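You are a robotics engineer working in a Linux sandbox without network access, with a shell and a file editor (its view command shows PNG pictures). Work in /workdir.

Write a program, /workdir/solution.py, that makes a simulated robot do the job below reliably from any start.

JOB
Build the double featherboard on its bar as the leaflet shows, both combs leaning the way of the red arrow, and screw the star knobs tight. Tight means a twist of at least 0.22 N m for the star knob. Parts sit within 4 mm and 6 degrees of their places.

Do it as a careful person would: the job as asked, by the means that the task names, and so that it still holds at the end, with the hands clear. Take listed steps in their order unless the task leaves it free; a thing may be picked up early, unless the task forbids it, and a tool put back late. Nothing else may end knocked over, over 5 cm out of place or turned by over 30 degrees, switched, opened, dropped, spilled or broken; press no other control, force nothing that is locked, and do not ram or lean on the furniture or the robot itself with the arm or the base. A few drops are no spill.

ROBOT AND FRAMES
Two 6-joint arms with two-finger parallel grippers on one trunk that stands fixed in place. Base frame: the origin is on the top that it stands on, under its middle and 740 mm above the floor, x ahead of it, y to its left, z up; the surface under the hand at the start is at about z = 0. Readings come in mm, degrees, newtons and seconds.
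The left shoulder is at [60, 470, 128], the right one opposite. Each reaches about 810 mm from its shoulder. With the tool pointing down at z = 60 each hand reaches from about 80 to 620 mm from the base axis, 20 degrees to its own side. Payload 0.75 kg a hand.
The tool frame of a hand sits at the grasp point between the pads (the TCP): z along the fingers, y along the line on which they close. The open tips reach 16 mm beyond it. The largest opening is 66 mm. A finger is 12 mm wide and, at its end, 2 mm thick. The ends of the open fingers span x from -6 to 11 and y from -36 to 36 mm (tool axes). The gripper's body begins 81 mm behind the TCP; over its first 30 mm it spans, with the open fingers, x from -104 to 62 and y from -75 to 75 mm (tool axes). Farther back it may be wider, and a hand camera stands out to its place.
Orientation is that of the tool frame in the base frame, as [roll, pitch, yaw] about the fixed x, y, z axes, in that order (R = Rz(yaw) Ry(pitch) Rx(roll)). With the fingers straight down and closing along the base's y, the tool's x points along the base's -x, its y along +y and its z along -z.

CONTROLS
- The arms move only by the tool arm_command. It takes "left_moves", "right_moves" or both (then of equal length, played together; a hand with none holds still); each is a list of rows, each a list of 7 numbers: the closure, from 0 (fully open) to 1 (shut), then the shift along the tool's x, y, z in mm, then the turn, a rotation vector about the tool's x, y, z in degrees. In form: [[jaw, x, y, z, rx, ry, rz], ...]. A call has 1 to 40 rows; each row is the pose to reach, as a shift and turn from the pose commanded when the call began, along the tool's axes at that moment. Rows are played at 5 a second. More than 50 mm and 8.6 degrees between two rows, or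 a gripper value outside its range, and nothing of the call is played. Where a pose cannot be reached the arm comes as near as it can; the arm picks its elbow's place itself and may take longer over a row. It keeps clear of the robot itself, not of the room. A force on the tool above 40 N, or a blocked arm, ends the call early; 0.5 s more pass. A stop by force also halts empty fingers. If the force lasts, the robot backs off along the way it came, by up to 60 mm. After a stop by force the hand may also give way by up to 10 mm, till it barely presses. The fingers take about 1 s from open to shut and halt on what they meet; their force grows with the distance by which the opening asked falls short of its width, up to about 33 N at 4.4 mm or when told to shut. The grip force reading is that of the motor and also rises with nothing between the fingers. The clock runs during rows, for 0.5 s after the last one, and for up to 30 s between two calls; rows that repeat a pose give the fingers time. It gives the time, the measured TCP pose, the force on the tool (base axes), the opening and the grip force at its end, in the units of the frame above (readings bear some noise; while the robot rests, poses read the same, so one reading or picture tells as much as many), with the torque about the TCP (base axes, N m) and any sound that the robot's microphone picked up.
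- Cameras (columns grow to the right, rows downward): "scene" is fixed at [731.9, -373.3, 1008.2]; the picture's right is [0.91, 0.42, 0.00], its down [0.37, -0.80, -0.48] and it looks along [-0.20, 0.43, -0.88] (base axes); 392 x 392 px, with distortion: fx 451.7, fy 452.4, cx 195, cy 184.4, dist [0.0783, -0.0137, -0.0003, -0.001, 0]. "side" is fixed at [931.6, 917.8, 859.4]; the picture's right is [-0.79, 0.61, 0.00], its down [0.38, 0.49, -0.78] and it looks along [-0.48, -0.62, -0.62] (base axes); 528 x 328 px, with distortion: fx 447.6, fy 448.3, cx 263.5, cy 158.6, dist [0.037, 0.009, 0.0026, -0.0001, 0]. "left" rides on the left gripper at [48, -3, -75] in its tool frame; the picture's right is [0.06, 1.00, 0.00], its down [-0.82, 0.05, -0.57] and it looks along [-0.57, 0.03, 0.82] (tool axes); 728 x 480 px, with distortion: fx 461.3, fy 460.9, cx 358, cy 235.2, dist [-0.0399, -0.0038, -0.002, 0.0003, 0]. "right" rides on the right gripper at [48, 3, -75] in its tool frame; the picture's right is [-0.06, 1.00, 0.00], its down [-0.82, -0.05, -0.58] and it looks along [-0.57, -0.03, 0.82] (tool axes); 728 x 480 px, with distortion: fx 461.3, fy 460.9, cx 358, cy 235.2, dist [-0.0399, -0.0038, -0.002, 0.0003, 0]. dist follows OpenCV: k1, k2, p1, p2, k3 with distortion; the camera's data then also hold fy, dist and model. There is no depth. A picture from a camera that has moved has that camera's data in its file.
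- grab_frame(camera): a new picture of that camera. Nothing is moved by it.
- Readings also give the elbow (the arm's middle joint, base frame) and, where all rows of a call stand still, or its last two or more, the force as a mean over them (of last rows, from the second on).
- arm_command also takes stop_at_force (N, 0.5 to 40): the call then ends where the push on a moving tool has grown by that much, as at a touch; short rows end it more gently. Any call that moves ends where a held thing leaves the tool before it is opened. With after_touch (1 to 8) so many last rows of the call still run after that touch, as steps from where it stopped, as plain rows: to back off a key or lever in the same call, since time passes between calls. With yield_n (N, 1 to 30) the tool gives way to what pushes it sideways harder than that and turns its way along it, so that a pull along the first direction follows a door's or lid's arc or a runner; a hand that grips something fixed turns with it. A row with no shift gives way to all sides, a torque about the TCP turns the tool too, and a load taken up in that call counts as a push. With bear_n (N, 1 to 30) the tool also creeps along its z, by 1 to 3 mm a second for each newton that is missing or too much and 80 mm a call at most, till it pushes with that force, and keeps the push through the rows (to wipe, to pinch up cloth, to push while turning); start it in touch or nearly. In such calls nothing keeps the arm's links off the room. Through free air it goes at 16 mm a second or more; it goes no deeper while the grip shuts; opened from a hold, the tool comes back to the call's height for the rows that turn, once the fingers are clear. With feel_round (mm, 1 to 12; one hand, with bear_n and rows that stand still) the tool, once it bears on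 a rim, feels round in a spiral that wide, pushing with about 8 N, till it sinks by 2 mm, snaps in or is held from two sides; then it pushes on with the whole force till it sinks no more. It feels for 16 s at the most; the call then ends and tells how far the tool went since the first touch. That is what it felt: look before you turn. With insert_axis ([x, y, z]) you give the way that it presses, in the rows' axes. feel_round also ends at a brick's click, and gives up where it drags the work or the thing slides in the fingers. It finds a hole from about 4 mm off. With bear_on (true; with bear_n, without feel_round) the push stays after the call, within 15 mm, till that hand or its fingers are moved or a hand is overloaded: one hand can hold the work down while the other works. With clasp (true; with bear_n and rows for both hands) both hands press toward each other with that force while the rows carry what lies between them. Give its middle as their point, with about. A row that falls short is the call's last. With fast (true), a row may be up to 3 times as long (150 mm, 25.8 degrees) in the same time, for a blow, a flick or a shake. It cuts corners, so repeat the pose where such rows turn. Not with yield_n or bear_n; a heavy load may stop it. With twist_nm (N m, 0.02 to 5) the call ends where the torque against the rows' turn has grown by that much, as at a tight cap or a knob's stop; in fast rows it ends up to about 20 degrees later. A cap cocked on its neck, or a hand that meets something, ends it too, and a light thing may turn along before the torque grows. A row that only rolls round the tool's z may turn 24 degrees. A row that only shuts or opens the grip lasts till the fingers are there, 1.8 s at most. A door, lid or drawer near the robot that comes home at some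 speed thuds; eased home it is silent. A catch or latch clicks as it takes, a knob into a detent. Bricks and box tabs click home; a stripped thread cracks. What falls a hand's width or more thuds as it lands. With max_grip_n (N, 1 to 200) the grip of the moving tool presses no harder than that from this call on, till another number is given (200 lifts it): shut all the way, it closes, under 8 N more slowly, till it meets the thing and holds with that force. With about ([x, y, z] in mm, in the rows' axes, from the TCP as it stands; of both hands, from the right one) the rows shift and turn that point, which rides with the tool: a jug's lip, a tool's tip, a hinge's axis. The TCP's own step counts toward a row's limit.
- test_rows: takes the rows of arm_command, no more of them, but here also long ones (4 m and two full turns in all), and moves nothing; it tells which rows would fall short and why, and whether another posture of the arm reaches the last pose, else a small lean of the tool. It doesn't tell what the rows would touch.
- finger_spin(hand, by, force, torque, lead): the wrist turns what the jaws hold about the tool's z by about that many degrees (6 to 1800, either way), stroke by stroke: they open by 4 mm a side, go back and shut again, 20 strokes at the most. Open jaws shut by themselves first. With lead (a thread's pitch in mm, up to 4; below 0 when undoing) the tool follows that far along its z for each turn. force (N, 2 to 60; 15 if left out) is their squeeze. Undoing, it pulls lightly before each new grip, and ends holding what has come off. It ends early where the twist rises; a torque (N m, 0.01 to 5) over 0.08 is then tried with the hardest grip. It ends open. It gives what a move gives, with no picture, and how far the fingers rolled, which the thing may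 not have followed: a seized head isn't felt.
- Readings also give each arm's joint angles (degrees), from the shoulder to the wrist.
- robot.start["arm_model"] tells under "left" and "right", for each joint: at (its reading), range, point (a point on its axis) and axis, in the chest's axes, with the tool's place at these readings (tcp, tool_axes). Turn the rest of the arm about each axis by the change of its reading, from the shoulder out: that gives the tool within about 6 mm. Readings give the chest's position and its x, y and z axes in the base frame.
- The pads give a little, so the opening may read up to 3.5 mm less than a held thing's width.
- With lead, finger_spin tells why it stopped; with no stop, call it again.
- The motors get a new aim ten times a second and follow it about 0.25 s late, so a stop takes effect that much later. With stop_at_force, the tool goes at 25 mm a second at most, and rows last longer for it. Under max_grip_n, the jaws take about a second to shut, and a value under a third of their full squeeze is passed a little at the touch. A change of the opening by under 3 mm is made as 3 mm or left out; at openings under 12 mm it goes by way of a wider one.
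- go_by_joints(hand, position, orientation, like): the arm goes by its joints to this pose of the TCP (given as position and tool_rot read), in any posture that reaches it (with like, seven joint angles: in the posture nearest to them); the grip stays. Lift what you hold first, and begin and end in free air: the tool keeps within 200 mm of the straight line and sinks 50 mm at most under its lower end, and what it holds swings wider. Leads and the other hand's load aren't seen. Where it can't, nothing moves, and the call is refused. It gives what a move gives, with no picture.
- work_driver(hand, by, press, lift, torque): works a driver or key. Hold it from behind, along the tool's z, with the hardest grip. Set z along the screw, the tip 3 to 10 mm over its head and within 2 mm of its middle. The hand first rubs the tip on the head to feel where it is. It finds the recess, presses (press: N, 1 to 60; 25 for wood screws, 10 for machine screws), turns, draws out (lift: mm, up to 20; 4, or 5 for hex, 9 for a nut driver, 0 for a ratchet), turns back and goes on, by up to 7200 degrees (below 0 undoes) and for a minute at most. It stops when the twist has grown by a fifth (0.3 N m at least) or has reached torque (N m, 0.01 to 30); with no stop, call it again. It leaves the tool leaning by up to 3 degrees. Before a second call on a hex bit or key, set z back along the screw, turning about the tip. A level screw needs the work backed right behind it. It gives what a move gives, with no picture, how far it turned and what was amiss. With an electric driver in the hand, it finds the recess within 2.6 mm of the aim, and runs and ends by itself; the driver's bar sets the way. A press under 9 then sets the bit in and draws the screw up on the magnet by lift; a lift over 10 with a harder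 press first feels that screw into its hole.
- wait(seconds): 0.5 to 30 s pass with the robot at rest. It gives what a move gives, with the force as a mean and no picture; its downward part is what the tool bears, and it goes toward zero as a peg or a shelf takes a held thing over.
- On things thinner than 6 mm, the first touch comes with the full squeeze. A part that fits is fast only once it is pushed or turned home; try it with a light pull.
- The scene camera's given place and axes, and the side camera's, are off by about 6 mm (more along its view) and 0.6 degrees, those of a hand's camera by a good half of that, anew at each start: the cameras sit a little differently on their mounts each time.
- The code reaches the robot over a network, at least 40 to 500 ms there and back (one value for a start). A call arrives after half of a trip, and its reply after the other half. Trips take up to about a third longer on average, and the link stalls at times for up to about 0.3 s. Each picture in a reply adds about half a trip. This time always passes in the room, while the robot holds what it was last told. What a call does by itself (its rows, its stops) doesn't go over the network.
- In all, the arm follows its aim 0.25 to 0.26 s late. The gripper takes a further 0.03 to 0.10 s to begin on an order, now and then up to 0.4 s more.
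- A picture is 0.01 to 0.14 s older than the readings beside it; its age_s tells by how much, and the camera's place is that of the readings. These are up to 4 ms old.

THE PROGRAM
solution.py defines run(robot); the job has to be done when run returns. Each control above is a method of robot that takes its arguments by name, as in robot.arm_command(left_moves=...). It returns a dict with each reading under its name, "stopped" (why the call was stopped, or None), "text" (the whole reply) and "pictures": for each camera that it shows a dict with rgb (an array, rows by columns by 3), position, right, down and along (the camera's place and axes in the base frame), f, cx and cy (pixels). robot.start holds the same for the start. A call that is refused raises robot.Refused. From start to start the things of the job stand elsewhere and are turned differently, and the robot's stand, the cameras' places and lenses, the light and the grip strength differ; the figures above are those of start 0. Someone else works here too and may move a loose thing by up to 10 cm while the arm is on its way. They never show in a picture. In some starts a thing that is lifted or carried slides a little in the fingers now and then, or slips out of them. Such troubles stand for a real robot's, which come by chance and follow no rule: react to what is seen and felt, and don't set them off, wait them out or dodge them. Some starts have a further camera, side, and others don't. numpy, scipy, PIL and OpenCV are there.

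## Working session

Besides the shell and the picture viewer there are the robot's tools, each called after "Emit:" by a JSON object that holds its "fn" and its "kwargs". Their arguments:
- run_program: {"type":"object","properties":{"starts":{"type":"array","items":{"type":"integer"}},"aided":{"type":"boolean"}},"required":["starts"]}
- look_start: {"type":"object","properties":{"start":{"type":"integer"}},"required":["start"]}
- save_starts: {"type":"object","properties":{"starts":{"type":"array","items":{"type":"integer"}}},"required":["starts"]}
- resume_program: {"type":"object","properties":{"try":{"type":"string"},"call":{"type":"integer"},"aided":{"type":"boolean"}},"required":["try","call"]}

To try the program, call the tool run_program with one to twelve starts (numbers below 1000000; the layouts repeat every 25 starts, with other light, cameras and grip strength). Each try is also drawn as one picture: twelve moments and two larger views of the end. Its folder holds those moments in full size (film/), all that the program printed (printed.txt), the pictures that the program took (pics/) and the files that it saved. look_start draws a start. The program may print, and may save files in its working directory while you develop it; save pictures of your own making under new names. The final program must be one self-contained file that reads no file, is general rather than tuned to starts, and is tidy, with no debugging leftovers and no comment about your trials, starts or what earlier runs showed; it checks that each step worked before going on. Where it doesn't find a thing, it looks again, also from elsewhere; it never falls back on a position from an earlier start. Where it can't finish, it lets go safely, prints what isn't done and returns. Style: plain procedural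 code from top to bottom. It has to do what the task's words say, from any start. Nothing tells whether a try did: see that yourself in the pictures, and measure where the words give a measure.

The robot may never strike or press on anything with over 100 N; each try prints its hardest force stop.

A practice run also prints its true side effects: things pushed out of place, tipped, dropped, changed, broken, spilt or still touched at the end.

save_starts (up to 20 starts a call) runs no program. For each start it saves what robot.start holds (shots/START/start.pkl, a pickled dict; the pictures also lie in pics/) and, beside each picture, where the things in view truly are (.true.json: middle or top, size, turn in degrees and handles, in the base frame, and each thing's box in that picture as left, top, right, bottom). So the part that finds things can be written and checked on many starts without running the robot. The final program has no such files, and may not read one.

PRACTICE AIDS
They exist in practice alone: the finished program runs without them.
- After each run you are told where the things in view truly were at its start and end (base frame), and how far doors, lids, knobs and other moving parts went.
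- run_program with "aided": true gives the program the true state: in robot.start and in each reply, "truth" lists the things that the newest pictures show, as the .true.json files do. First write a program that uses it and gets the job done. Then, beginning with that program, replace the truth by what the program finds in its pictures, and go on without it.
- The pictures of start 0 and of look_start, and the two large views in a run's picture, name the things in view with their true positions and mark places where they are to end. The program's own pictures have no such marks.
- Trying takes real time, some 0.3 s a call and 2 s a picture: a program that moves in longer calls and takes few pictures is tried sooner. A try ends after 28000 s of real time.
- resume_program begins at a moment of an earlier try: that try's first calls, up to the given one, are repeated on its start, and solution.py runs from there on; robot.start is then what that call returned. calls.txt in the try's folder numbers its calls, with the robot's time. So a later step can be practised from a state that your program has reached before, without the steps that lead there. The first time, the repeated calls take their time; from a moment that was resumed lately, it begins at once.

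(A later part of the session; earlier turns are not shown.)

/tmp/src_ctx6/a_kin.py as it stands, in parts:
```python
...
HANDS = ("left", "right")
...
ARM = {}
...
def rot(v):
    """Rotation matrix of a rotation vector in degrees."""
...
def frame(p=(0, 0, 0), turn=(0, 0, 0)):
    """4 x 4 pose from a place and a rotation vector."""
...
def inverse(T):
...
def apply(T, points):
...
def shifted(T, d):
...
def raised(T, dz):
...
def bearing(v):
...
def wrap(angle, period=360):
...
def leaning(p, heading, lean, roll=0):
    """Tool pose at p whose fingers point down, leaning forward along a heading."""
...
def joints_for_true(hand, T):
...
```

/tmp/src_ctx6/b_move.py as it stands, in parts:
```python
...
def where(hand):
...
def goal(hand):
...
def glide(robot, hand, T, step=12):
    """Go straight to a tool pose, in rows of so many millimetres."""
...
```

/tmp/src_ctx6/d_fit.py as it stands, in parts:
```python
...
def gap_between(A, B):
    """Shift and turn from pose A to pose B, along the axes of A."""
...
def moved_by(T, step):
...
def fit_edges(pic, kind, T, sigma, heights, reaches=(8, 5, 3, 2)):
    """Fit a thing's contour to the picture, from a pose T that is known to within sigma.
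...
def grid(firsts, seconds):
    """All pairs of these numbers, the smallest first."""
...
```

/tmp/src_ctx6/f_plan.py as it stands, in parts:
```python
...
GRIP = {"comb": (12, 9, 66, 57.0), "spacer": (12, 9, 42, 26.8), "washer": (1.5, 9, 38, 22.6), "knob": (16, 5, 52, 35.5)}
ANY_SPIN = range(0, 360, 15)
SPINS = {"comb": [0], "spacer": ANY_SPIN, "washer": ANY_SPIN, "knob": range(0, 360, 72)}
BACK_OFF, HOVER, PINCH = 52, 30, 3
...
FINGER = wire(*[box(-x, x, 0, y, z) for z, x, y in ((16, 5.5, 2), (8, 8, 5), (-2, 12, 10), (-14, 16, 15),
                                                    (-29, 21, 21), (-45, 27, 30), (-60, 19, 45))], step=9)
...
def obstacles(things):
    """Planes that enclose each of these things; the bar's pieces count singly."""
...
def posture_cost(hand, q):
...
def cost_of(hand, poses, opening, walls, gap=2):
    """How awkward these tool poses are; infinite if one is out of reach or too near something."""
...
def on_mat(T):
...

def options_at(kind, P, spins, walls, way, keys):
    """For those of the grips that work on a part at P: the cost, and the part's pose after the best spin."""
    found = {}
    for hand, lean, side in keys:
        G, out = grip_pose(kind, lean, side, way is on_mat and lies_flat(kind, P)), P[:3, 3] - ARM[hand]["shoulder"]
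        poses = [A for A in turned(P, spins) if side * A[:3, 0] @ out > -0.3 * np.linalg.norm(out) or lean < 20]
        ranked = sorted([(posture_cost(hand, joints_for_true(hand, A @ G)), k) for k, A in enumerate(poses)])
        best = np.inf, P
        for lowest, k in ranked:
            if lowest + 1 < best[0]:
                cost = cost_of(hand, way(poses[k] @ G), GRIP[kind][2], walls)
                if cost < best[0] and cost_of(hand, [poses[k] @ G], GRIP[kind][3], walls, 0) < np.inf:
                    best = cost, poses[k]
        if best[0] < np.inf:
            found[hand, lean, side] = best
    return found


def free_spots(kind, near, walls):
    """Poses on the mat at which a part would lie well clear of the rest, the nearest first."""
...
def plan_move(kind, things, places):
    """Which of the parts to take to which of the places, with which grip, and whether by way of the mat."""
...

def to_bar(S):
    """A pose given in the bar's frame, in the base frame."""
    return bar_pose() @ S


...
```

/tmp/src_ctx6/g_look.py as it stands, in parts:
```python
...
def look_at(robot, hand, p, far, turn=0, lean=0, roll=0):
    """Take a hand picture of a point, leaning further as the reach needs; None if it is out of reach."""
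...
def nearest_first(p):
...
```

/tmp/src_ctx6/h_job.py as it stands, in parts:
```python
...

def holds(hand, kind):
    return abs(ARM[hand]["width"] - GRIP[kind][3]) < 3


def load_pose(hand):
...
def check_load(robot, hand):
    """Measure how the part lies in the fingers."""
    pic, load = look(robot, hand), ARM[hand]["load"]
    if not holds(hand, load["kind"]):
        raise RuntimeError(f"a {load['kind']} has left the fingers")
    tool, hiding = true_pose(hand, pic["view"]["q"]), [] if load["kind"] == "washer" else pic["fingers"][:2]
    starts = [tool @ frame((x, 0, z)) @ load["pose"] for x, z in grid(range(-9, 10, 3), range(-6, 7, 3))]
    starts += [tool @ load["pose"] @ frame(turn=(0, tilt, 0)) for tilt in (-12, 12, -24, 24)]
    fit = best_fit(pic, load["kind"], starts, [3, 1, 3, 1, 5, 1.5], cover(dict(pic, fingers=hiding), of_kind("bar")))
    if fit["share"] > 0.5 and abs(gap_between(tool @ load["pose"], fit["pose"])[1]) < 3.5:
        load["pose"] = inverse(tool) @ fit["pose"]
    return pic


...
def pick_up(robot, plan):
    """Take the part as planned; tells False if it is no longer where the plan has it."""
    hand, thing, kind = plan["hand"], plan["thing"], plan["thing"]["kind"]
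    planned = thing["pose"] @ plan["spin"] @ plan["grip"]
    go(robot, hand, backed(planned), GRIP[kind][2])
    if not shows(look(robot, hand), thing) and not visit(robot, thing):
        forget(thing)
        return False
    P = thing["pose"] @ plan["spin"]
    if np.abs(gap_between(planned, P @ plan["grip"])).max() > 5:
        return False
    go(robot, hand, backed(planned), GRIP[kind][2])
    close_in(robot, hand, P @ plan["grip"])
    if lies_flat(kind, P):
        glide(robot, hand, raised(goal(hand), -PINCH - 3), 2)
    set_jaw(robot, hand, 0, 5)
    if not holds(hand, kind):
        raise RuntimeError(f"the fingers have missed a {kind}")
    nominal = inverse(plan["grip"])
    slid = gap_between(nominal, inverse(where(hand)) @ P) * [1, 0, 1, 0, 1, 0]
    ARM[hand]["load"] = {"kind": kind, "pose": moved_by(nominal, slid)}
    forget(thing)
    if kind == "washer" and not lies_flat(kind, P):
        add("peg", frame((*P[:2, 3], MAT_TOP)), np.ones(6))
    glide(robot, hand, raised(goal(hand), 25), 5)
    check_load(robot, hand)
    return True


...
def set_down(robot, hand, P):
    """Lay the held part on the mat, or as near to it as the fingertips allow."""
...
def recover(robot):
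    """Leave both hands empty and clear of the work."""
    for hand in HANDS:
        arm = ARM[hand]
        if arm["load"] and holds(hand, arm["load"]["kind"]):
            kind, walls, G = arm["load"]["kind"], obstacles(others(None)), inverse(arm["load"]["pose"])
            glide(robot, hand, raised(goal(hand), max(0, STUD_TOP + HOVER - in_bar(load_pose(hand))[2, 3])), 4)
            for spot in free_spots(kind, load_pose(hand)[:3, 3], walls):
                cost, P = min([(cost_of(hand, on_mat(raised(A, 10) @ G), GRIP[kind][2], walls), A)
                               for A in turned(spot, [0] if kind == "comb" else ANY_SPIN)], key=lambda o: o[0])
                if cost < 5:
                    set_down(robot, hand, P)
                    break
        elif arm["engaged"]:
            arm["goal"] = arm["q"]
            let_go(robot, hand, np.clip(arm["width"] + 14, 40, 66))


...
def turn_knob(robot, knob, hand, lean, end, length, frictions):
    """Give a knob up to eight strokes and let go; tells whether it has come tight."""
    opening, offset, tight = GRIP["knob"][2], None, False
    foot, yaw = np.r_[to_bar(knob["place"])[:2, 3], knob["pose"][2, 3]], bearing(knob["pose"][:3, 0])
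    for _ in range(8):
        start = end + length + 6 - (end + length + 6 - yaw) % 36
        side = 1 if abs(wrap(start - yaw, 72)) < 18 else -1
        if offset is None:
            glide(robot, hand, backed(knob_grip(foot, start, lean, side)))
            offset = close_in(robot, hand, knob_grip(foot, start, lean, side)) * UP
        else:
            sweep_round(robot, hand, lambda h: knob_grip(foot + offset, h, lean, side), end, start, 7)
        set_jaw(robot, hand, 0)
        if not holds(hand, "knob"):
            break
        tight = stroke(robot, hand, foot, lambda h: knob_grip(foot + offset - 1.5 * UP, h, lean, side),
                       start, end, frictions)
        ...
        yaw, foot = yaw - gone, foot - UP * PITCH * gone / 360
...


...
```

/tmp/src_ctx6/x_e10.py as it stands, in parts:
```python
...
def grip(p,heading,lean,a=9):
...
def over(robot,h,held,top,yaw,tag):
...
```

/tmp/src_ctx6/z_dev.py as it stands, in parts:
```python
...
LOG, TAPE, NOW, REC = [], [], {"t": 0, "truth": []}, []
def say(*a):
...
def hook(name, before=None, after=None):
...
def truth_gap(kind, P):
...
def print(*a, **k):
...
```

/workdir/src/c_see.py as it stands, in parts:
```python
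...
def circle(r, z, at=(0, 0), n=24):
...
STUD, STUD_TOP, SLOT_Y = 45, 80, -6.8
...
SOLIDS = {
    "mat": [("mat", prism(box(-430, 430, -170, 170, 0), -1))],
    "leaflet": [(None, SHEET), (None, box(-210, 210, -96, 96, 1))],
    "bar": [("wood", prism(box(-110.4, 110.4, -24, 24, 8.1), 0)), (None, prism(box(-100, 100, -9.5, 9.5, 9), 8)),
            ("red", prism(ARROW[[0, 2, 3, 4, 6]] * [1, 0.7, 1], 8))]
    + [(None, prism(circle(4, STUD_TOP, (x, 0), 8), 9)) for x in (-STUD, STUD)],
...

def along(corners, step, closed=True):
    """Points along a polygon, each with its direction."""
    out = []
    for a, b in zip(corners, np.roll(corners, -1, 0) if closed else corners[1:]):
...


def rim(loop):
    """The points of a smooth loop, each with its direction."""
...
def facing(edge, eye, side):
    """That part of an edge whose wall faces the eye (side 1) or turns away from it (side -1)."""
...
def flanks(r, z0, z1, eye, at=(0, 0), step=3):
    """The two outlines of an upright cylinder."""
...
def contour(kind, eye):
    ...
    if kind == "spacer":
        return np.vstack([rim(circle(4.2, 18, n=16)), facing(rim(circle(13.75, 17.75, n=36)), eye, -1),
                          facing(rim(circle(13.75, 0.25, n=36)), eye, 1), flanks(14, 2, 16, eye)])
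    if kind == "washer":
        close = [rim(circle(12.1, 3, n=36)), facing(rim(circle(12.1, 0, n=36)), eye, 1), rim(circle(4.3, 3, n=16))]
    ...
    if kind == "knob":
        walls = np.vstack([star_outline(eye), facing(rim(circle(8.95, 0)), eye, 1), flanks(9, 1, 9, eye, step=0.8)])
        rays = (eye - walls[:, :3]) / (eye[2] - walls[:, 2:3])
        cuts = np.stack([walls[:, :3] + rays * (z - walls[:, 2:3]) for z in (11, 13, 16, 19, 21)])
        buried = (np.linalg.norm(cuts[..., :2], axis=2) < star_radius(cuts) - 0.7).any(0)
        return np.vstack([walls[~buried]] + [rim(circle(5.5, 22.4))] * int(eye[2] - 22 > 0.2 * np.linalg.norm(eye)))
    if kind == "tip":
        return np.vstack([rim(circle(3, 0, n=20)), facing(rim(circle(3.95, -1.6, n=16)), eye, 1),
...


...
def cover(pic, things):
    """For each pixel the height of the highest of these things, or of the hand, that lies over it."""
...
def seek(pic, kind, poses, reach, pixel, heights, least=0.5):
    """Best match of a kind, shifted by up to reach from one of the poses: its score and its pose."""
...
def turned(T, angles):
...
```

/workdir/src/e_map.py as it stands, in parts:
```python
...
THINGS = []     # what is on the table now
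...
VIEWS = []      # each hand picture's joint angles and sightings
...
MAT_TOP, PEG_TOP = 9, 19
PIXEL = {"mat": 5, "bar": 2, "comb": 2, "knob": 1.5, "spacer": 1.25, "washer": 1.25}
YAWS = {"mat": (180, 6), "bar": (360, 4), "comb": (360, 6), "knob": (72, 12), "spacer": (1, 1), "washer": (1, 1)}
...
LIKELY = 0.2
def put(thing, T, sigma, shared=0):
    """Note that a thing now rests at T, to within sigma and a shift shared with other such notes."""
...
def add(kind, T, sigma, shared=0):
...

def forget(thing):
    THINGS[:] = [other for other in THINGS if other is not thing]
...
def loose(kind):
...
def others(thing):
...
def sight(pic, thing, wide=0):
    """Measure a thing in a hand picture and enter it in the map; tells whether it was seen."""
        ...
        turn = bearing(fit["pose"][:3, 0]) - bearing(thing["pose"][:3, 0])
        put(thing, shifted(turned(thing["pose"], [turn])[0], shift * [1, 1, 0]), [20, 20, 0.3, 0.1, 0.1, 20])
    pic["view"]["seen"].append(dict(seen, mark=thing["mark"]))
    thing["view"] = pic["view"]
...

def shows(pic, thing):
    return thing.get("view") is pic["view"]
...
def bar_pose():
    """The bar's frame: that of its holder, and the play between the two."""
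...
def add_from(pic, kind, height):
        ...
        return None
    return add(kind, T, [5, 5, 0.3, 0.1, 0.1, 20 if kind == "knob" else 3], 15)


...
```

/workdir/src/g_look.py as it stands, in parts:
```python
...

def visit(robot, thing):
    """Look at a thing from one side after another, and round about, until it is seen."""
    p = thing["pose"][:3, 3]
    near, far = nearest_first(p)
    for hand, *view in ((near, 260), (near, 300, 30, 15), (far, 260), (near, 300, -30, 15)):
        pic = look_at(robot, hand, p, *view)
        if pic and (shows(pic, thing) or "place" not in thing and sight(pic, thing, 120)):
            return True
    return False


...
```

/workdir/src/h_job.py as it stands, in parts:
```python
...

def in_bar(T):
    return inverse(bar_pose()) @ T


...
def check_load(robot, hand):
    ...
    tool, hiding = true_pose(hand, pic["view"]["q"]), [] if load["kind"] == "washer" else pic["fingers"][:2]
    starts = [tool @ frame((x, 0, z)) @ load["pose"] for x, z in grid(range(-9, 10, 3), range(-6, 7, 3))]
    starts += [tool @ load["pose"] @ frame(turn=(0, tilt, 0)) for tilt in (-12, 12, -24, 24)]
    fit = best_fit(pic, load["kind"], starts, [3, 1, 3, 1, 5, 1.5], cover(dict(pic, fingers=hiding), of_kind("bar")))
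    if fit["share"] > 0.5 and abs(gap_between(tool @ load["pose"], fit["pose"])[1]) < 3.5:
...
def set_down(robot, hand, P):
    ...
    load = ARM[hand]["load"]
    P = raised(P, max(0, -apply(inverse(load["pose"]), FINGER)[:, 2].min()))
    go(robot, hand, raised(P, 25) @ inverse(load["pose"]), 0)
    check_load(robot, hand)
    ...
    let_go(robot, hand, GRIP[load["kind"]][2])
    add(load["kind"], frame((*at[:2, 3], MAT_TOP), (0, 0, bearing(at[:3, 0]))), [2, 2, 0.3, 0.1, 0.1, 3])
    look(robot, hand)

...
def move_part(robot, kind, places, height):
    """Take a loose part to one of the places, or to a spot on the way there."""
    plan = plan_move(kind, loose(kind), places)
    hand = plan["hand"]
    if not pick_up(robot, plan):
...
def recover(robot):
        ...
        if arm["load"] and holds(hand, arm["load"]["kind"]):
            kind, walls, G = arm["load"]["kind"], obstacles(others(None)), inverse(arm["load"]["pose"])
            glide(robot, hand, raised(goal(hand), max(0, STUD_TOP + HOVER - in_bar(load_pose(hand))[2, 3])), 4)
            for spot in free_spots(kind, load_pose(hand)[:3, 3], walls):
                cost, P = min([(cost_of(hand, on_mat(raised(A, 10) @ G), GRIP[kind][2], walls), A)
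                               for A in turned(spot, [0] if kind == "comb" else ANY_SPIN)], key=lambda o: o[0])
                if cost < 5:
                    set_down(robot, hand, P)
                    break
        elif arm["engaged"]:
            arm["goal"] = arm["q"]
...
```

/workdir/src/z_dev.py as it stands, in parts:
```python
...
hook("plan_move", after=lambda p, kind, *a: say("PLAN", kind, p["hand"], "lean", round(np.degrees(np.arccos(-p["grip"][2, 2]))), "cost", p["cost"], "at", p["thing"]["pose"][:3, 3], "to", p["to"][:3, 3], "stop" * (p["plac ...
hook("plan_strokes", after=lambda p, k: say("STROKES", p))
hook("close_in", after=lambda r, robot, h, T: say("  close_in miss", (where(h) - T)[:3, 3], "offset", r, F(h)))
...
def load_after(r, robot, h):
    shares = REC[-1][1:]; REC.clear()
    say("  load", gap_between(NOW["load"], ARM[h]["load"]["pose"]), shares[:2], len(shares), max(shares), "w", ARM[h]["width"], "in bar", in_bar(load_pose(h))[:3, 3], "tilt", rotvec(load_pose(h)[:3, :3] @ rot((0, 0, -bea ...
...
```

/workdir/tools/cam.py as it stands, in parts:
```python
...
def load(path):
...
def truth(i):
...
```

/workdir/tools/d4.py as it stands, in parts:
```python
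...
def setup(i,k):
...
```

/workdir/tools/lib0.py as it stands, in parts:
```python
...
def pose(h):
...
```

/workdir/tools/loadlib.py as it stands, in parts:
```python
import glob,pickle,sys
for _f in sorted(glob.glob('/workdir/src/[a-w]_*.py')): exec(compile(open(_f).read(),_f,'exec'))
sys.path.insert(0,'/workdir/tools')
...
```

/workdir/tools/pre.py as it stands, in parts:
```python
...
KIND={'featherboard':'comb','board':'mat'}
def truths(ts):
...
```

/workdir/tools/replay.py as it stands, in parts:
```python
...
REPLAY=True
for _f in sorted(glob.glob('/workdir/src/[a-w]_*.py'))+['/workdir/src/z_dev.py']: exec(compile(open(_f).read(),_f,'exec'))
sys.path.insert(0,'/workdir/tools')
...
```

```bash
cd /workdir; python3 - <<'E'
def sub(p,a,b):
    p='/workdir/src/'+p; s=open(p).read(); assert s.count(a)==1,(p,a,s.count(a)); open(p,'w').write(s.replace(a,b))
# ---- shapes
sub('c_see.py','''        return np.vstack([rim(circle(4.2, 18, n=16)), facing(rim(circle(13.75, 17.75, n=36)), eye, -1),
                          facing(rim(circle(13.75, 0.25, n=36)), eye, 1), flanks(14, 2, 16, eye)])
''','''        end = 1 if eye[2] > 9 else -1
        return np.vstack([rim(circle(4.2, 9 + 9 * end, n=16)), facing(rim(circle(13.75, 17.75, n=36)), eye, -end),
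                          facing(rim(circle(13.75, 0.25, n=36)), eye, end), flanks(14, 2, 16, eye)])
''')
sub('c_see.py','''        return np.vstack([walls[~buried]] + [rim(circle(5.5, 22.4))] * int(eye[2] - 22 > 0.2 * np.linalg.norm(eye)))
''','''        steep = 0.2 * np.linalg.norm(eye)
        return np.vstack([walls[~buried]] + [rim(circle(5.5, 22.4))] * int(eye[2] - 22 > steep)
                         + [rim(circle(4, 0, n=16))] * int(-eye[2] > steep))
''')
sub('c_see.py','''facing(rim(circle(8.95, 0)), eye, 1), flanks(9, 1, 9, eye, step=0.8)])
''','''facing(rim(circle(8.95, 0)), eye, np.sign(eye[2])),
                           flanks(9, 1, 9, eye, step=0.8)])
''')
sub('c_see.py','''

def along(corners''','''# The tilts at which the parts that can fall over come to rest.
TILTS = {"knob": (0, -41, 50, -90, 90, 180), "spacer": (0, 90)}


def resting(kind, tilt):
    """The pose of a part that lies on the origin at this tilt."""
    T = frame(turn=(tilt, 0, 0))
    points = apply(T, np.vstack([solid for _, solid in SOLIDS[kind]]))
    return shifted(T, [0, -points[:, 1].mean(), -points[:, 2].min()])


def upright(T):
    return T[2, 2] > 0.95


def along(corners''')
# ---- map
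sub('e_map.py','''def forget(thing):''','''def put_on_mat(thing, T, doubt):
    """Note that a part lies on the mat at about T, upright or fallen over."""
    if upright(T):
        put(thing, frame((*T[:2, 3], MAT_TOP), (0, 0, bearing(T[:3, 0]))), [doubt, doubt, 0.3, 0.1, 0.1, 2 * doubt])
    else:
        put(thing, T, np.repeat([doubt, 2 * doubt], 3))


def forget(thing):''')
sub('e_map.py','''        put(thing, shifted(turned(thing["pose"], [turn])[0], shift * [1, 1, 0]), [20, 20, 0.3, 0.1, 0.1, 20])
''','''        T = shifted(turned(thing["pose"], [turn])[0], shift * [1, 1, 0])
        put(thing, T, [20, 20, 0.3, 0.1, 0.1, 20] if upright(T) else np.full(6, 10))
''')
sub('e_map.py','''def shows(pic, thing):''','''def sight_lie(pic, thing):
    """Measure a part anew in a close picture, trying each way in which it can lie; tells whether one fits."""
    kind, heights, fits = thing["kind"], cover(pic, others(thing)), []
    spot = seek(pic, kind, [frame((*thing["pose"][:2, 3], MAT_TOP))], 35, PIXEL[kind], heights, 0.35)[1][:3, 3]
    for tilt in TILTS[kind]:
        for yaw in range(0, 360, 15) if tilt % 180 else range(0, *YAWS[kind]):
            score, T = seek(pic, kind, [frame(spot, (0, 0, yaw)) @ resting(kind, tilt)], 12, PIXEL[kind], heights, 0.35)
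            fit = score > LIKELY and fit_edges(pic, kind, T, [2, 2, 2, 4, 4, 4], heights, (14, 8, 5, 3, 2))
            fits += [fit] if fit and fit["hits"] > 30 else []
    best = max(fits, key=lambda fit: fit["share"], default=None)
    if not best or best["share"] < 0.7:
        return False
    put_on_mat(thing, best["pose"], 1.5)
    return sight(pic, thing)


def shows(pic, thing):''')
sub('e_map.py','''    return add(kind, T, [5, 5, 0.3, 0.1, 0.1, 20 if kind == "knob" else 3], 15)
''','''    doubt, shared = (10, 0) if VIEWS else (5, 15)
    return add(kind, T, [doubt, doubt, 0.3, 0.1, 0.1, 20 if kind == "knob" else 3], shared)
''')
# ---- planner
sub('f_plan.py','''def options_at(kind, P, spins, walls, way, keys):''','''def easiest(hand, kind, poses, G, walls, way=on_mat):
    """Of these poses of a part, the one that a hand reaches most easily with grip G, and its cost."""
    best = np.inf, None
    for lowest, k in sorted([(posture_cost(hand, joints_for_true(hand, P @ G)), k) for k, P in enumerate(poses)]):
        if lowest + 1 < best[0]:
            cost = cost_of(hand, way(poses[k] @ G), GRIP[kind][2], walls)
            if cost < best[0] and cost_of(hand, [poses[k] @ G], GRIP[kind][3], walls, 0) < np.inf:
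                best = cost, poses[k]
    return best


def options_at(kind, P, spins, walls, way, keys):''')
sub('f_plan.py','''        ranked = sorted([(posture_cost(hand, joints_for_true(hand, A @ G)), k) for k, A in enumerate(poses)])
        best = np.inf, P
        for lowest, k in ranked:
            if lowest + 1 < best[0]:
                cost = cost_of(hand, way(poses[k] @ G), GRIP[kind][2], walls)
                if cost < best[0] and cost_of(hand, [poses[k] @ G], GRIP[kind][3], walls, 0) < np.inf:
                    best = cost, poses[k]
        if best[0] < np.inf:
            found[hand, lean, side] = best
    return found
''','''        found[hand, lean, side] = easiest(hand, kind, poses, G, walls, way)
    return {key: option for key, option in found.items() if option[0] < np.inf}
''')
sub('f_plan.py','''def to_bar(S):''','''def fallen_grips(hand, kind, P, walls, leans):
    """The fingertip grips that take a fallen part, the best first: the cost, the grip and the part's pose."""
    poses, found = [P @ frame(turn=(0, 0, spin)) for spin in SPINS[kind]], []
    for heading in (0, 180):
        for lean in leans:
            G = leaning((0, 1.4, 14) if kind == "knob" else (0, 0, 9), heading, lean) @ frame((0, 0, -11))
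            cost, A = easiest(hand, kind, poses, G, walls)
            found += [(cost + 2 * abs(A[2, :3] @ G[:3, 2] + 1), G, A)] if cost < np.inf else []
    return sorted(found, key=lambda grip: grip[0])


def landing(hand, kind, G, near, walls):
    """Where to lay down a part that is held with grip G, and the cost.

    It is stood up if the grip allows; else a spacer goes on its head and a knob on its edge, ready for the next grip.
    """
    rests, best = [np.eye(4)], (np.inf, None)
    if G[2, 2] > -0.45:
        rests = [resting(kind, 90) @ frame(turn=(0, 0, a)) for a in (72, -72)] if kind == "knob" else [resting(kind, 180)]
    for count, spot in enumerate(free_spots(kind, near, walls)):
        for P in [A @ rest for A in turned(spot, [0] if kind == "comb" else range(0, 360, 30)) for rest in rests]:
            cost = cost_of(hand, on_mat(raised(P, 6) @ G), GRIP[kind][2], walls) + 2 * abs((P @ G)[2, 2] + 1)
            if cost < best[0] and abs(P[2, 2]) < 0.5:
                cost += 3 + min([grip[0] for grip in fallen_grips(hand, kind, P, walls, [50])], default=np.inf)
            best = (cost, P) if cost < best[0] else best
        if best[0] < 3 + count or count > 60:
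            break
    return best


def plan_righting(thing):
    """A move that stands a fallen part up, or brings it a step nearer to that."""
    kind, walls, plans = thing["kind"], obstacles(others(thing)), []
    for hand in HANDS:
        shoulder = ARM[hand]["shoulder"]
        near = shoulder + 400 * rot((0, 0, bearing(thing["pose"][:3, 3] - shoulder)))[:, 0]
        for cost, G, P in fallen_grips(hand, kind, thing["pose"], walls, range(0, 151, 10)):
            if cost < min([plan[0] for plan in plans], default=np.inf):
                more, to = landing(hand, kind, G, near, walls)
                plans += [(cost + more, hand, G, P, to)] if more < np.inf else []
    if not plans:
        raise RuntimeError(f"no grip stands a fallen {kind} up")
    cost, hand, G, P, to = min(plans, key=lambda plan: plan[0])
    return {"thing": thing, "hand": hand, "grip": G, "place": None, "cost": cost, "spin": inverse(thing["pose"]) @ P,
            "to": inverse(bar_pose()) @ to}


def to_bar(S):''')
# ---- looking
sub('g_look.py','''def visit(robot, thing):
    """Look at a thing from one side after another, and round about, until it is seen."""
    p = thing["pose"][:3, 3]
    near, far = nearest_first(p)
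    for hand, *view in ((near, 260), (near, 300, 30, 15), (far, 260), (near, 300, -30, 15)):
        pic = look_at(robot, hand, p, *view)
        if pic and (shows(pic, thing) or "place" not in thing and sight(pic, thing, 120)):
            return True
    return False
''','''def look_round(robot, thing, distance):
    """Pictures of a thing from one side after another."""
    p = thing["pose"][:3, 3]
    near, far = nearest_first(p)
    for hand, further, turn, lean in ((near, 0, 0, 0), (near, 40, 30, 15), (far, 0, 0, 0), (near, 40, -30, 15)):
        pic = look_at(robot, hand, p, distance + further, turn, lean)
        if pic:
            yield pic


def visit(robot, thing):
    """Look for a thing at its place and round about, and from close by if it may have fallen over."""
    free = "place" not in thing
    seen = any(shows(pic, thing) or free and sight(pic, thing, 120) for pic in look_round(robot, thing, 260))
    if free and thing["kind"] in TILTS:
        return any(sight_lie(pic, thing) for pic in look_round(robot, thing, 160)) or seen
    return seen
''')
# ---- handling
sub('h_job.py','''    starts = [tool @ frame((x, 0, z)) @ load["pose"] for x, z in grid(range(-9, 10, 3), range(-6, 7, 3))]
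    starts += [tool @ load["pose"] @ frame(turn=(0, tilt, 0)) for tilt in (-12, 12, -24, 24)]
''','''    starts = [tool @ frame((x, 0, z + 9), (0, tilt, 0)) @ frame((0, 0, -9)) @ load["pose"] for x, z, tilt in SLIDES]
''')
sub('h_job.py','''

def in_bar(T):''','''# How a part may have slid and tilted between the pads.
SLIDES = sorted([(x, z, tilt) for x in range(-9, 10, 3) for z in range(-6, 7, 3)
                 for tilt in (0, -4, 4, -8, 8, -14, 14, -24, 24) if tilt == 0 or abs(x) + abs(z) < 4], key=np.linalg.norm)


def in_bar(T):''')
sub('h_job.py','''    P = raised(P, max(0, -apply(inverse(load["pose"]), FINGER)[:, 2].min()))
''','''    tips = np.vstack([(FINGER + [0, GRIP[load["kind"]][2] / 2, 0]) * [1, side, 1] for side in (1, -1)])
    P = raised(P, max(0, MAT_TOP - apply(P @ inverse(load["pose"]), tips)[:, 2].min()))
''')
sub('h_job.py','''    add(load["kind"], frame((*at[:2, 3], MAT_TOP), (0, 0, bearing(at[:3, 0]))), [2, 2, 0.3, 0.1, 0.1, 3])
''','''    THINGS.append({"kind": load["kind"]})
    put_on_mat(THINGS[-1], at @ resting(load["kind"], 180) if P[2, 2] < -0.5 else at, 2)
''')
sub('h_job.py','''    """Take a loose part to one of the places, or to a spot on the way there."""
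    plan = plan_move(kind, loose(kind), places)
''','''    """Take a loose part to one of the places or to a spot on the way there; a fallen one is stood up first."""
    fallen = [thing for thing in loose(kind) if not upright(thing["pose"])]
    plan = plan_righting(fallen[0]) if fallen else plan_move(kind, loose(kind), places)
''')
sub('h_job.py','''            kind, walls, G = arm["load"]["kind"], obstacles(others(None)), inverse(arm["load"]["pose"])
''','''            kind, G = arm["load"]["kind"], inverse(arm["load"]["pose"])
''')
sub('h_job.py','''            for spot in free_spots(kind, load_pose(hand)[:3, 3], walls):
                cost, P = min([(cost_of(hand, on_mat(raised(A, 10) @ G), GRIP[kind][2], walls), A)
                               for A in turned(spot, [0] if kind == "comb" else ANY_SPIN)], key=lambda o: o[0])
                if cost < 5:
                    set_down(robot, hand, P)
                    break
''','''            cost, P = landing(hand, kind, G, load_pose(hand)[:3, 3], obstacles(others(None)))
            if cost == np.inf:
                raise RuntimeError(f"there is no room to lay down a {kind}")
            set_down(robot, hand, P)
''')
sub('z_dev.py','''hook("plan_strokes"''','''hook("plan_righting", after=lambda p, t: say("PLAN", t["kind"], p["hand"], "lean", round(np.degrees(np.arccos(-p["grip"][2, 2]))), "cost", p["cost"], "RIGHTING at", t["pose"][:3, 3], "axis", t["pose"][:3, 2], "to", to_bar(p["to"])[:3, 3], to_bar(p["to"])[:3, 2]))
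def lie_after(r, pic, t):
    sh = sorted([x for x in REC[0] if x[0] == "f"])[-4:] if REC else []
    say("  lie", r, t["pose"][:3, 3], "tilt", round(np.degrees(np.arccos(min(1, t["pose"][2, 2])))), "az", round(bearing(t["pose"][:3, 2])), sh, REC[1:], truth_gap(t["kind"], t["pose"])); REC.clear()
hook("sight_lie", lambda pic, t: (REC.clear(), REC.append(["lie"])), lie_after)
hook("plan_strokes"''')
E
cat > tools/d5.py <<'E'
# righting planner on fallen parts: d5.py KIND N
import sys; KIND_,N_=sys.argv[1],int(sys.argv[2]); sys.argv=['x',{'knob':'4','spacer':'1'}[KIND_],'1']
exec(open('/workdir/tools/d4.py').read())
from cam import truth as _t
def job(a):
    kind,t,places=setup(*a); rng=np.random.default_rng(a[0]*77+a[1]); tilt=rng.choice(TILTS[kind][1:]); t0=time.time()
    if a[1]%2==0:
        p0=min([o['pose'] for o in truths(truth(a[0])) if o['kind']==kind],key=lambda P:np.linalg.norm(P-t['pose'])); t['pose']=p0
    t['pose']=frame(t['pose'][:3,3],(0,0,rng.random()*360))@resting(kind,tilt); P=t['pose']; o=[]
    far=min(np.linalg.norm((P[:3,3]-ARM[h]['shoulder'])[:2]) for h in HANDS)
    try:
        for k in range(4):
            if upright(t['pose']): plan_move(kind,[t],places); return a,tilt,far,o,time.time()-t0,1
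            p=plan_righting(t); t['pose']=to_bar(p['to']); o.append('%s%.0f/%.0f'%(p['hand'][0],np.degrees(np.arccos(-p['grip'][2,2])),p['cost']))
            if t['pose'][2,2]<-.5: t['pose']=t['pose']@resting(kind,180)
    except RuntimeError as e: o.append(str(e)[:16])
    return a,tilt,far,o+[P[:2,3].round(),round(wrap(bearing(P[:3,2])-bearing(P[:3,3]-ARM[nearest_first(P[:3,3])[0]]['shoulder'])))],time.time()-t0,0
from multiprocessing import Pool
R=list(Pool(2).imap(job,[(i,k) for i in range(25) for k in range(N_)]))
for tilt in TILTS[KIND_][1:]:
    r=[x for x in R if x[1]==tilt]; print(tilt,sum(x[5] for x in r),'of',len(r),'max time %.1f'%max(x[4] for x in r),[' '.join(x[3]) for x in r if x[5]][:7])
    for x in r:
        if not x[5]: print('     ',x[0],round(x[2]),*x[3])
E
export OMP_NUM_THREADS=1; time timeout 550 python3 tools/d5.py knob 4
```

```text
-41 14 of 21 max time 12.7 ['l60/8', 'l10/6', 'l30/2', 'l40/3', 'l60/9', 'l30/4', 'l40/4']
      (8, 2) 744 no grip stands a [706. 101.] -17
      (9, 2) 689 no grip stands a [679. 167.] -130
      (10, 2) 734 no grip stands a [667. -58.] -45
      (17, 3) 697 no grip stands a [631. -71.] 63
      (19, 0) 696 no grip stands a [627.  66.] 72
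      (21, 0) 723 no grip stands a [643.  44.] 84
      (24, 2) 704 no grip stands a [649.  84.] -68
50 17 of 28 max time 18.5 ['l20/3', 'r20/2', 'r40/3', 'l60/8', 'l50/4', 'l50/4', 'r10/3']
      (3, 0) 660 no grip stands a [643. 162.] -109
      (5, 2) 729 no grip stands a [643. -32.] 7
      (7, 0) 727 no grip stands a [646.  39.] 103
      (8, 3) 702 no grip stands a [671. 124.] 117
      (11, 0) 734 no grip stands a [716. 141.] -144
      (13, 2) 664 no grip stands a [579.  57.] 41
      (16, 0) 630 no grip stands a [641. 226.] 17
      (18, 3) 674 no grip stands a [605.  73.] -173
      (19, 1) 657 no grip stands a [545. -28.] -77
      (19, 2) 751 no grip stands a [653.  -9.] 153
      (20, 0) 744 no grip stands a [647. -13.] 0
-90 4 of 11 max time 23.0 ['l50/6', 'r50/6', 'l50/6', 'l50/10']
      (5, 3) 646 no grip stands a [587. -97.] 3
      (10, 1) 737 no grip stands a [667.  52.] -77
      (11, 3) 672 no grip stands a [676. 200.] -113
      (14, 3) 679 no grip stands a [ 656. -145.] 36
      (17, 1) 665 no grip stands a [591. -69.] -9
      (18, 0) 591 no grip stands a [597. 224.] -23
      (23, 1) 675 no grip stands a [ 638. -120.] -103
90 7 of 22 max time 26.6 ['l60/14', 'r60/9', 'r60/8', 'l60/8', 'l60/8', 'r60/9', 'r60/9']
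      (6, 0) 596 no grip stands a [ 633. -303.] 53
      (6, 1) 550 no grip stands a [ 559. -238.] -10
      (8, 1) 638 no grip stands a [ 629. -182.] -33
      (9, 0) 733 no grip stands a [624.   2.] 2
      (12, 3) 696 no grip stands a [603.  34.] -27
      (13, 1) 701 no grip stands a [587.  -8.] -3
      (13, 3) 692 no grip stands a [607.  47.] -5
      (14, 2) 772 no grip stands a [689. -23.] -178
      (15, 3) 644 no grip stands a [ 615. -143.] 68
      (18, 1) 622 no grip stands a [575. 123.] 14
      (18, 2) 612 no grip stands a [619. 221.] -122
      (20, 3) 671 no grip stands a [580.  46.] 55
      (21, 1) 688 no grip stands a [630.  85.] -154
      (21, 3) 694 no grip stands a [589. -21.] 63
      (23, 3) 696 no grip stands a [668. 132.] 112
180 0 of 18 max time 0.1 []
      (0, 0) 615 no grip stands a [583. 146.] 39
      (0, 2) 632 no grip stands a [640. 219.] 41
      (0, 3) 558 no grip stands a [530. 170.] 28
      (1, 3) 682 no grip stands a [626.  88.] -49
      (2, 2) 737 no grip stands a [635.  -9.] -127
      (5, 0) 740 no grip stands a [651. -24.] 83
      (7, 3) 703 no grip stands a [612. -35.] -166
      (9, 1) 694 no grip stands a [591.  23.] -178
      (10, 0) 741 no grip stands a [677. -60.] 85
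      (10, 3) 755 no grip stands a [654.  -4.] -173
      (11, 2) 725 no grip stands a [705. 139.] 77
      (13, 0) 698 no grip stands a [581.  -6.] -126
      (14, 0) 672 no grip stands a [ 677. -204.] -57
      (16, 2) 641 no grip stands a [652. 225.] 69
      (17, 2) 609 no grip stands a [ 565. -130.] 95
      (20, 1) 563 no grip stands a [610. 352.] -61
      (24, 0) 708 no grip stands a [647.  74.] -92
      (24, 3) 664 no grip stands a [599. -82.] 85
real	4m14.016s
user	8m3.569s
sys	0m2.634s
```

```bash
cd /workdir; cat > /tmp/ed.py <<'E'
def sub(p,a,b):
    p='/workdir/src/'+p; s=open(p).read(); assert s.count(a)==1,(p,a,s.count(a)); open(p,'w').write(s.replace(a,b))
def cut(p,a,b,new):
    p='/workdir/src/'+p; s=open(p).read(); i=s.index(a); j=s.index(b,i); open(p,'w').write(s[:i]+new+s[j:])
E
python3 - <<'E'
exec(open('/tmp/ed.py').read())
cut('c_see.py','def resting(','def upright(','''def resting(kind, T):
    """The pose of a part that is turned as at T and lies on the origin."""
    points = apply(T, np.vstack([solid for _, solid in SOLIDS[kind]]))
    return shifted(T, -np.r_[points[:, :2].mean(0), points[:, 2].min()])


''')
sub('e_map.py','''            score, T = seek(pic, kind, [frame(spot, (0, 0, yaw)) @ resting(kind, tilt)], 12, PIXEL[kind], heights, 0.35)
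''','''            T = frame(spot, (0, 0, yaw)) @ resting(kind, frame(turn=(tilt, 0, 0)))
            score, T = seek(pic, kind, [T], 12, PIXEL[kind], heights, 0.35)
''')
# options_at back in one piece
cut('f_plan.py','def easiest(','def options_at(','')
sub('f_plan.py','''        found[hand, lean, side] = easiest(hand, kind, poses, G, walls, way)
    return {key: option for key, option in found.items() if option[0] < np.inf}
''','''        ranked = sorted([(posture_cost(hand, joints_for_true(hand, A @ G)), k) for k, A in enumerate(poses)])
        best = np.inf, P
        for lowest, k in ranked:
            if lowest + 1 < best[0]:
                cost = cost_of(hand, way(poses[k] @ G), GRIP[kind][2], walls)
                if cost < best[0] and cost_of(hand, [poses[k] @ G], GRIP[kind][3], walls, 0) < np.inf:
                    best = cost, poses[k]
        if best[0] < np.inf:
            found[hand, lean, side] = best
    return found
''')
cut('f_plan.py','def fallen_grips(','def to_bar(','''def landing(hand, kind, G, rest, near, walls):
    """A pose on the mat, tilted like rest, in which a hand with grip G can lay a part down; None if there is none."""
    for spot in free_spots(kind, near, walls):
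        poses = [A @ rest for A in turned(spot, [0] if kind == "comb" else ANY_SPIN)]
        costs = [cost_of(hand, on_mat(raised(P, 6) @ G), GRIP[kind][2], walls) for P in poses]
        if min(costs) < 4:
            return poses[np.argmin(costs)]
    return None


def rightings(hand, kind, P, walls):
    """The ways in which a hand can take a fallen part and tilt it: cost, grip, and the part's pose before and after.

    Where the part cannot be stood up at once, a knob is laid on its edge, or else the part is only moved.
    """
    centre, axis = apply(P, (0, 0, 15 if kind == "knob" else 9)), P[:3, 2]
    height = max(centre[2] - MAT_TOP, 9)
    for heading in bearing(centre - ARM[hand]["shoulder"]) + np.arange(-90, 91, 15):
        # The closing fingers turn the part square to them, if it is nearly so.
        skew = wrap(heading - bearing(axis), 180) * (abs(axis[2]) < 0.95)
        A = frame(centre, (0, 0, skew * (abs(skew) < 25))) @ shifted(P, -centre)
        forward, across = rot((0, 0, heading))[:, :2].T
        tilt = np.degrees(np.arctan2(A[:3, 2] @ forward, axis[2]))
        aims = {0: 0, 90: 6, -90: 6} if kind == "knob" else {0: 0, 180: 0}
        changes = [(0, 12)] + [(wrap(tilt - aim), more) for aim, more in aims.items() if abs(skew) < 25]
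        for lean in range(-50, 61, 5):
            beyond = min(10, (height - 3 - 5.5 * abs(np.sin(np.radians(lean)))) / np.cos(np.radians(lean)))
            T = leaning((*centre[:2], MAT_TOP + height), heading, lean) @ frame((0, 0, beyond - 16))
            cost = cost_of(hand, on_mat(T), GRIP[kind][2], walls) + abs(skew) / 20 + (lean / 40) ** 2
            for change, more in changes:
                if cost < np.inf and abs(lean + change) < 62:
                    after = resting(kind, frame(turn=-change * across) @ A)
                    yield cost + more + ((lean + change) / 40) ** 2, inverse(A) @ T, A, after


def plan_righting(thing):
    """A move that stands a fallen part up, or brings it a step nearer to that."""
    kind, P, walls = thing["kind"], thing["pose"], obstacles(others(thing))
    ways = sorted([(*way, hand) for hand in HANDS for way in rightings(hand, kind, P, walls)], key=lambda way: way[0])
    for cost, G, before, after, hand in ways[:20]:
        shoulder = ARM[hand]["shoulder"]
        to = landing(hand, kind, G, after, shoulder + 400 * rot((0, 0, bearing(P[:3, 3] - shoulder)))[:, 0], walls)
        if to is not None:
            return {"thing": thing, "hand": hand, "grip": G, "place": None, "cost": cost, "spin": inverse(P) @ before,
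                    "to": inverse(bar_pose()) @ to}
    raise RuntimeError(f"no grip takes a fallen {kind}")


''')
sub('h_job.py','''def holds(hand, kind):
    return abs(ARM[hand]["width"] - GRIP[kind][3]) < 3
''','''def holds(hand, part):
    """Whether the opening fits a part's width; a fallen one may be held any way round."""
    width = GRIP[part["kind"]][3]
    return abs(ARM[hand]["width"] - width) < (0.7 * width if part.get("fallen") else 3)
''')
sub('h_job.py','''    if not holds(hand, load["kind"]):
        raise RuntimeError(f"a {load['kind']} has left the fingers")
''','''    if not holds(hand, load):
        raise RuntimeError(f"a {load['kind']} has left the fingers")
    if load["fallen"]:
        return pic
''')
sub('h_job.py','''    if not holds(hand, kind):
        raise RuntimeError(f"the fingers have missed a {kind}")
    nominal = inverse(plan["grip"])
    slid = gap_between(nominal, inverse(where(hand)) @ P) * [1, 0, 1, 0, 1, 0]
    ARM[hand]["load"] = {"kind": kind, "pose": moved_by(nominal, slid)}
''','''    slid = gap_between(P @ plan["grip"], where(hand)) * [1, 0, 1, 0, 1, 0]
    load = {"kind": kind, "pose": inverse(moved_by(plan["grip"], slid)), "fallen": not upright(P)}
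    if not holds(hand, load):
        raise RuntimeError(f"the fingers have missed a {kind}")
    ARM[hand]["load"] = load
''')
sub('h_job.py','''at @ resting(load["kind"], 180) if P[2, 2] < -0.5 else at, 2)''','''at @ frame(turn=(180, 0, 0)) if load["kind"] == "spacer" and P[2, 2] < -0.5 else at, 2)''')
cut('h_job.py','''        if arm["load"] and holds(hand, arm["load"]["kind"]):''','''        elif arm["engaged"]:''','''        if arm["load"] and holds(hand, arm["load"]):
            kind, G, at = arm["load"]["kind"], inverse(arm["load"]["pose"]), load_pose(hand)
            glide(robot, hand, raised(goal(hand), max(0, STUD_TOP + HOVER - in_bar(at)[2, 3])), 4)
            rest = resting(kind, at) if arm["load"]["fallen"] else np.eye(4)
            P = landing(hand, kind, G, rest, at[:3, 3], obstacles(others(None)))
            if P is None:
                raise RuntimeError(f"there is no room to lay down a {kind}")
            set_down(robot, hand, P)
''')
sub('h_job.py','''holds(hand, "knob")''','''holds(hand, knob)''')
sub('z_dev.py','''    shares = REC[-1][1:]; REC.clear()''','''    shares = REC[-1][1:] or ["f0"]; REC.clear()''')
E
sed -i 's/@resting(kind,tilt)/@resting(kind,frame(turn=(tilt,0,0)))/; s/if t\[.pose.\]\[2,2\]<-.5: t\[.pose.\]=t\[.pose.\]@resting(kind,180)/if t["pose"][2,2]<-.5 and kind=="spacer": t["pose"]=frame((*t["pose"][:2,3],9))/; s/for k in range(4):/for k in range(5):/' tools/d5.py
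export OMP_NUM_THREADS=1; time timeout 550 python3 tools/d5.py knob 4;  time timeout 550 python3 tools/d5.py spacer 2
```

```text
-41 20 of 21 max time 26.1 ['l76/9 l55/4', 'l1/7', 'l31/2', 'l51/3', 'l76/9 l55/5', 'l1/4', 'l56/5']
      (14, 1) 638 r76/9 r90/6 r90/6 r90/6 r90/6 [ 608. -144.] 35
50 26 of 28 max time 12.4 ['l35/2', 'l40/17 l40/3', 'r30/2', 'r45/2', 'r100/12 r90/6 r55/6', 'l70/7 l55/4', 'l45/23 l30/2']
      (13, 2) 664 l80/13 l90/7 l90/6 l90/6 l90/6 [579.  57.] 41
      (19, 1) 657 no grip takes a  [545. -28.] -77
-90 10 of 11 max time 18.3 ['l45/5', 'r45/5', 'l45/6', 'r125/8 r55/6', 'l45/7', 'r130/10 r45/5', 'r130/10 r50/5']
      (10, 1) 737 l114/23 l90/6 l90/6 l90/6 l90/6 [667.  52.] -77
90 21 of 22 max time 15.8 ['l45/7', 'r45/5', 'r55/4', 'r115/9 r55/5', 'r100/7 r55/4', 'r120/9 r55/5', 'l140/19 l55/5']
      (18, 1) 622 l115/8 l90/7 l90/6 l90/6 l90/6 [575. 123.] 14
180 17 of 18 max time 27.4 ['l140/11 l45/5', 'l140/10 l55/5', 'l140/11 l45/6', 'l135/13 l50/4', 'r135/11 r45/5', 'r130/13 r45/5', 'r135/12 r55/5']
      (9, 1) 694 no grip takes a  [591.  23.] -178
90 50 of 50 max time 34.6 ['l45/9', 'l45/6', 'r45/6', 'r135/5', 'r135/7', 'r135/6', 'l45/6']
real	4m12.716s
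user	8m1.162s
sys	0m3.719s

real	4m36.231s
user	8m57.752s
sys	0m1.751s
```

```bash
cd /workdir; ls; wc -l src/*.py; cat tools/mk.sh; cat /tmp/ed.py; ls runs | tail -15
```

```text
pics
runs
shots
solution.py
src
start0
tools
view
   139 src/a_kin.py
    91 src/b_move.py
   289 src/c_see.py
    79 src/d_fit.py
   282 src/e_map.py
   258 src/f_plan.py
   138 src/g_look.py
   340 src/h_job.py
    29 src/x_data.py
    24 src/x_e1.py
   106 src/x_e10.py
    46 src/x_e2.py
    71 src/x_e3.py
    55 src/x_e4.py
    49 src/x_e5.py
    13 src/x_e6.py
    14 src/x_e7.py
    91 src/x_e8.py
    24 src/x_e9.py
    38 src/x_ident.py
    53 src/x_ident2.py
    16 src/x_leaf.py
   103 src/z_dev.py
  2348 total
#!/bin/sh
# mk.sh        -> development build (with logging);  mk.sh final -> the plain program
cd /workdir
cat src/[a-w]_*.py > solution.py
[ "$1" = final ] || cat src/z_dev.py >> solution.py
python -c "import ast;ast.parse(open('solution.py').read())" && wc -l solution.py
def sub(p,a,b):
    p='/workdir/src/'+p; s=open(p).read(); assert s.count(a)==1,(p,a,s.count(a)); open(p,'w').write(s.replace(a,b))
def cut(p,a,b,new):
    p='/workdir/src/'+p; s=open(p).read(); i=s.index(a); j=s.index(b,i); open(p,'w').write(s[:i]+new+s[j:])
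033_start109
033_start110
033_start111
034_start112
034_start113
034_start114
034_start115
034_start116
034_start117
034_start118
034_start119
034_start120
034_start121
034_start122
034_start123
```

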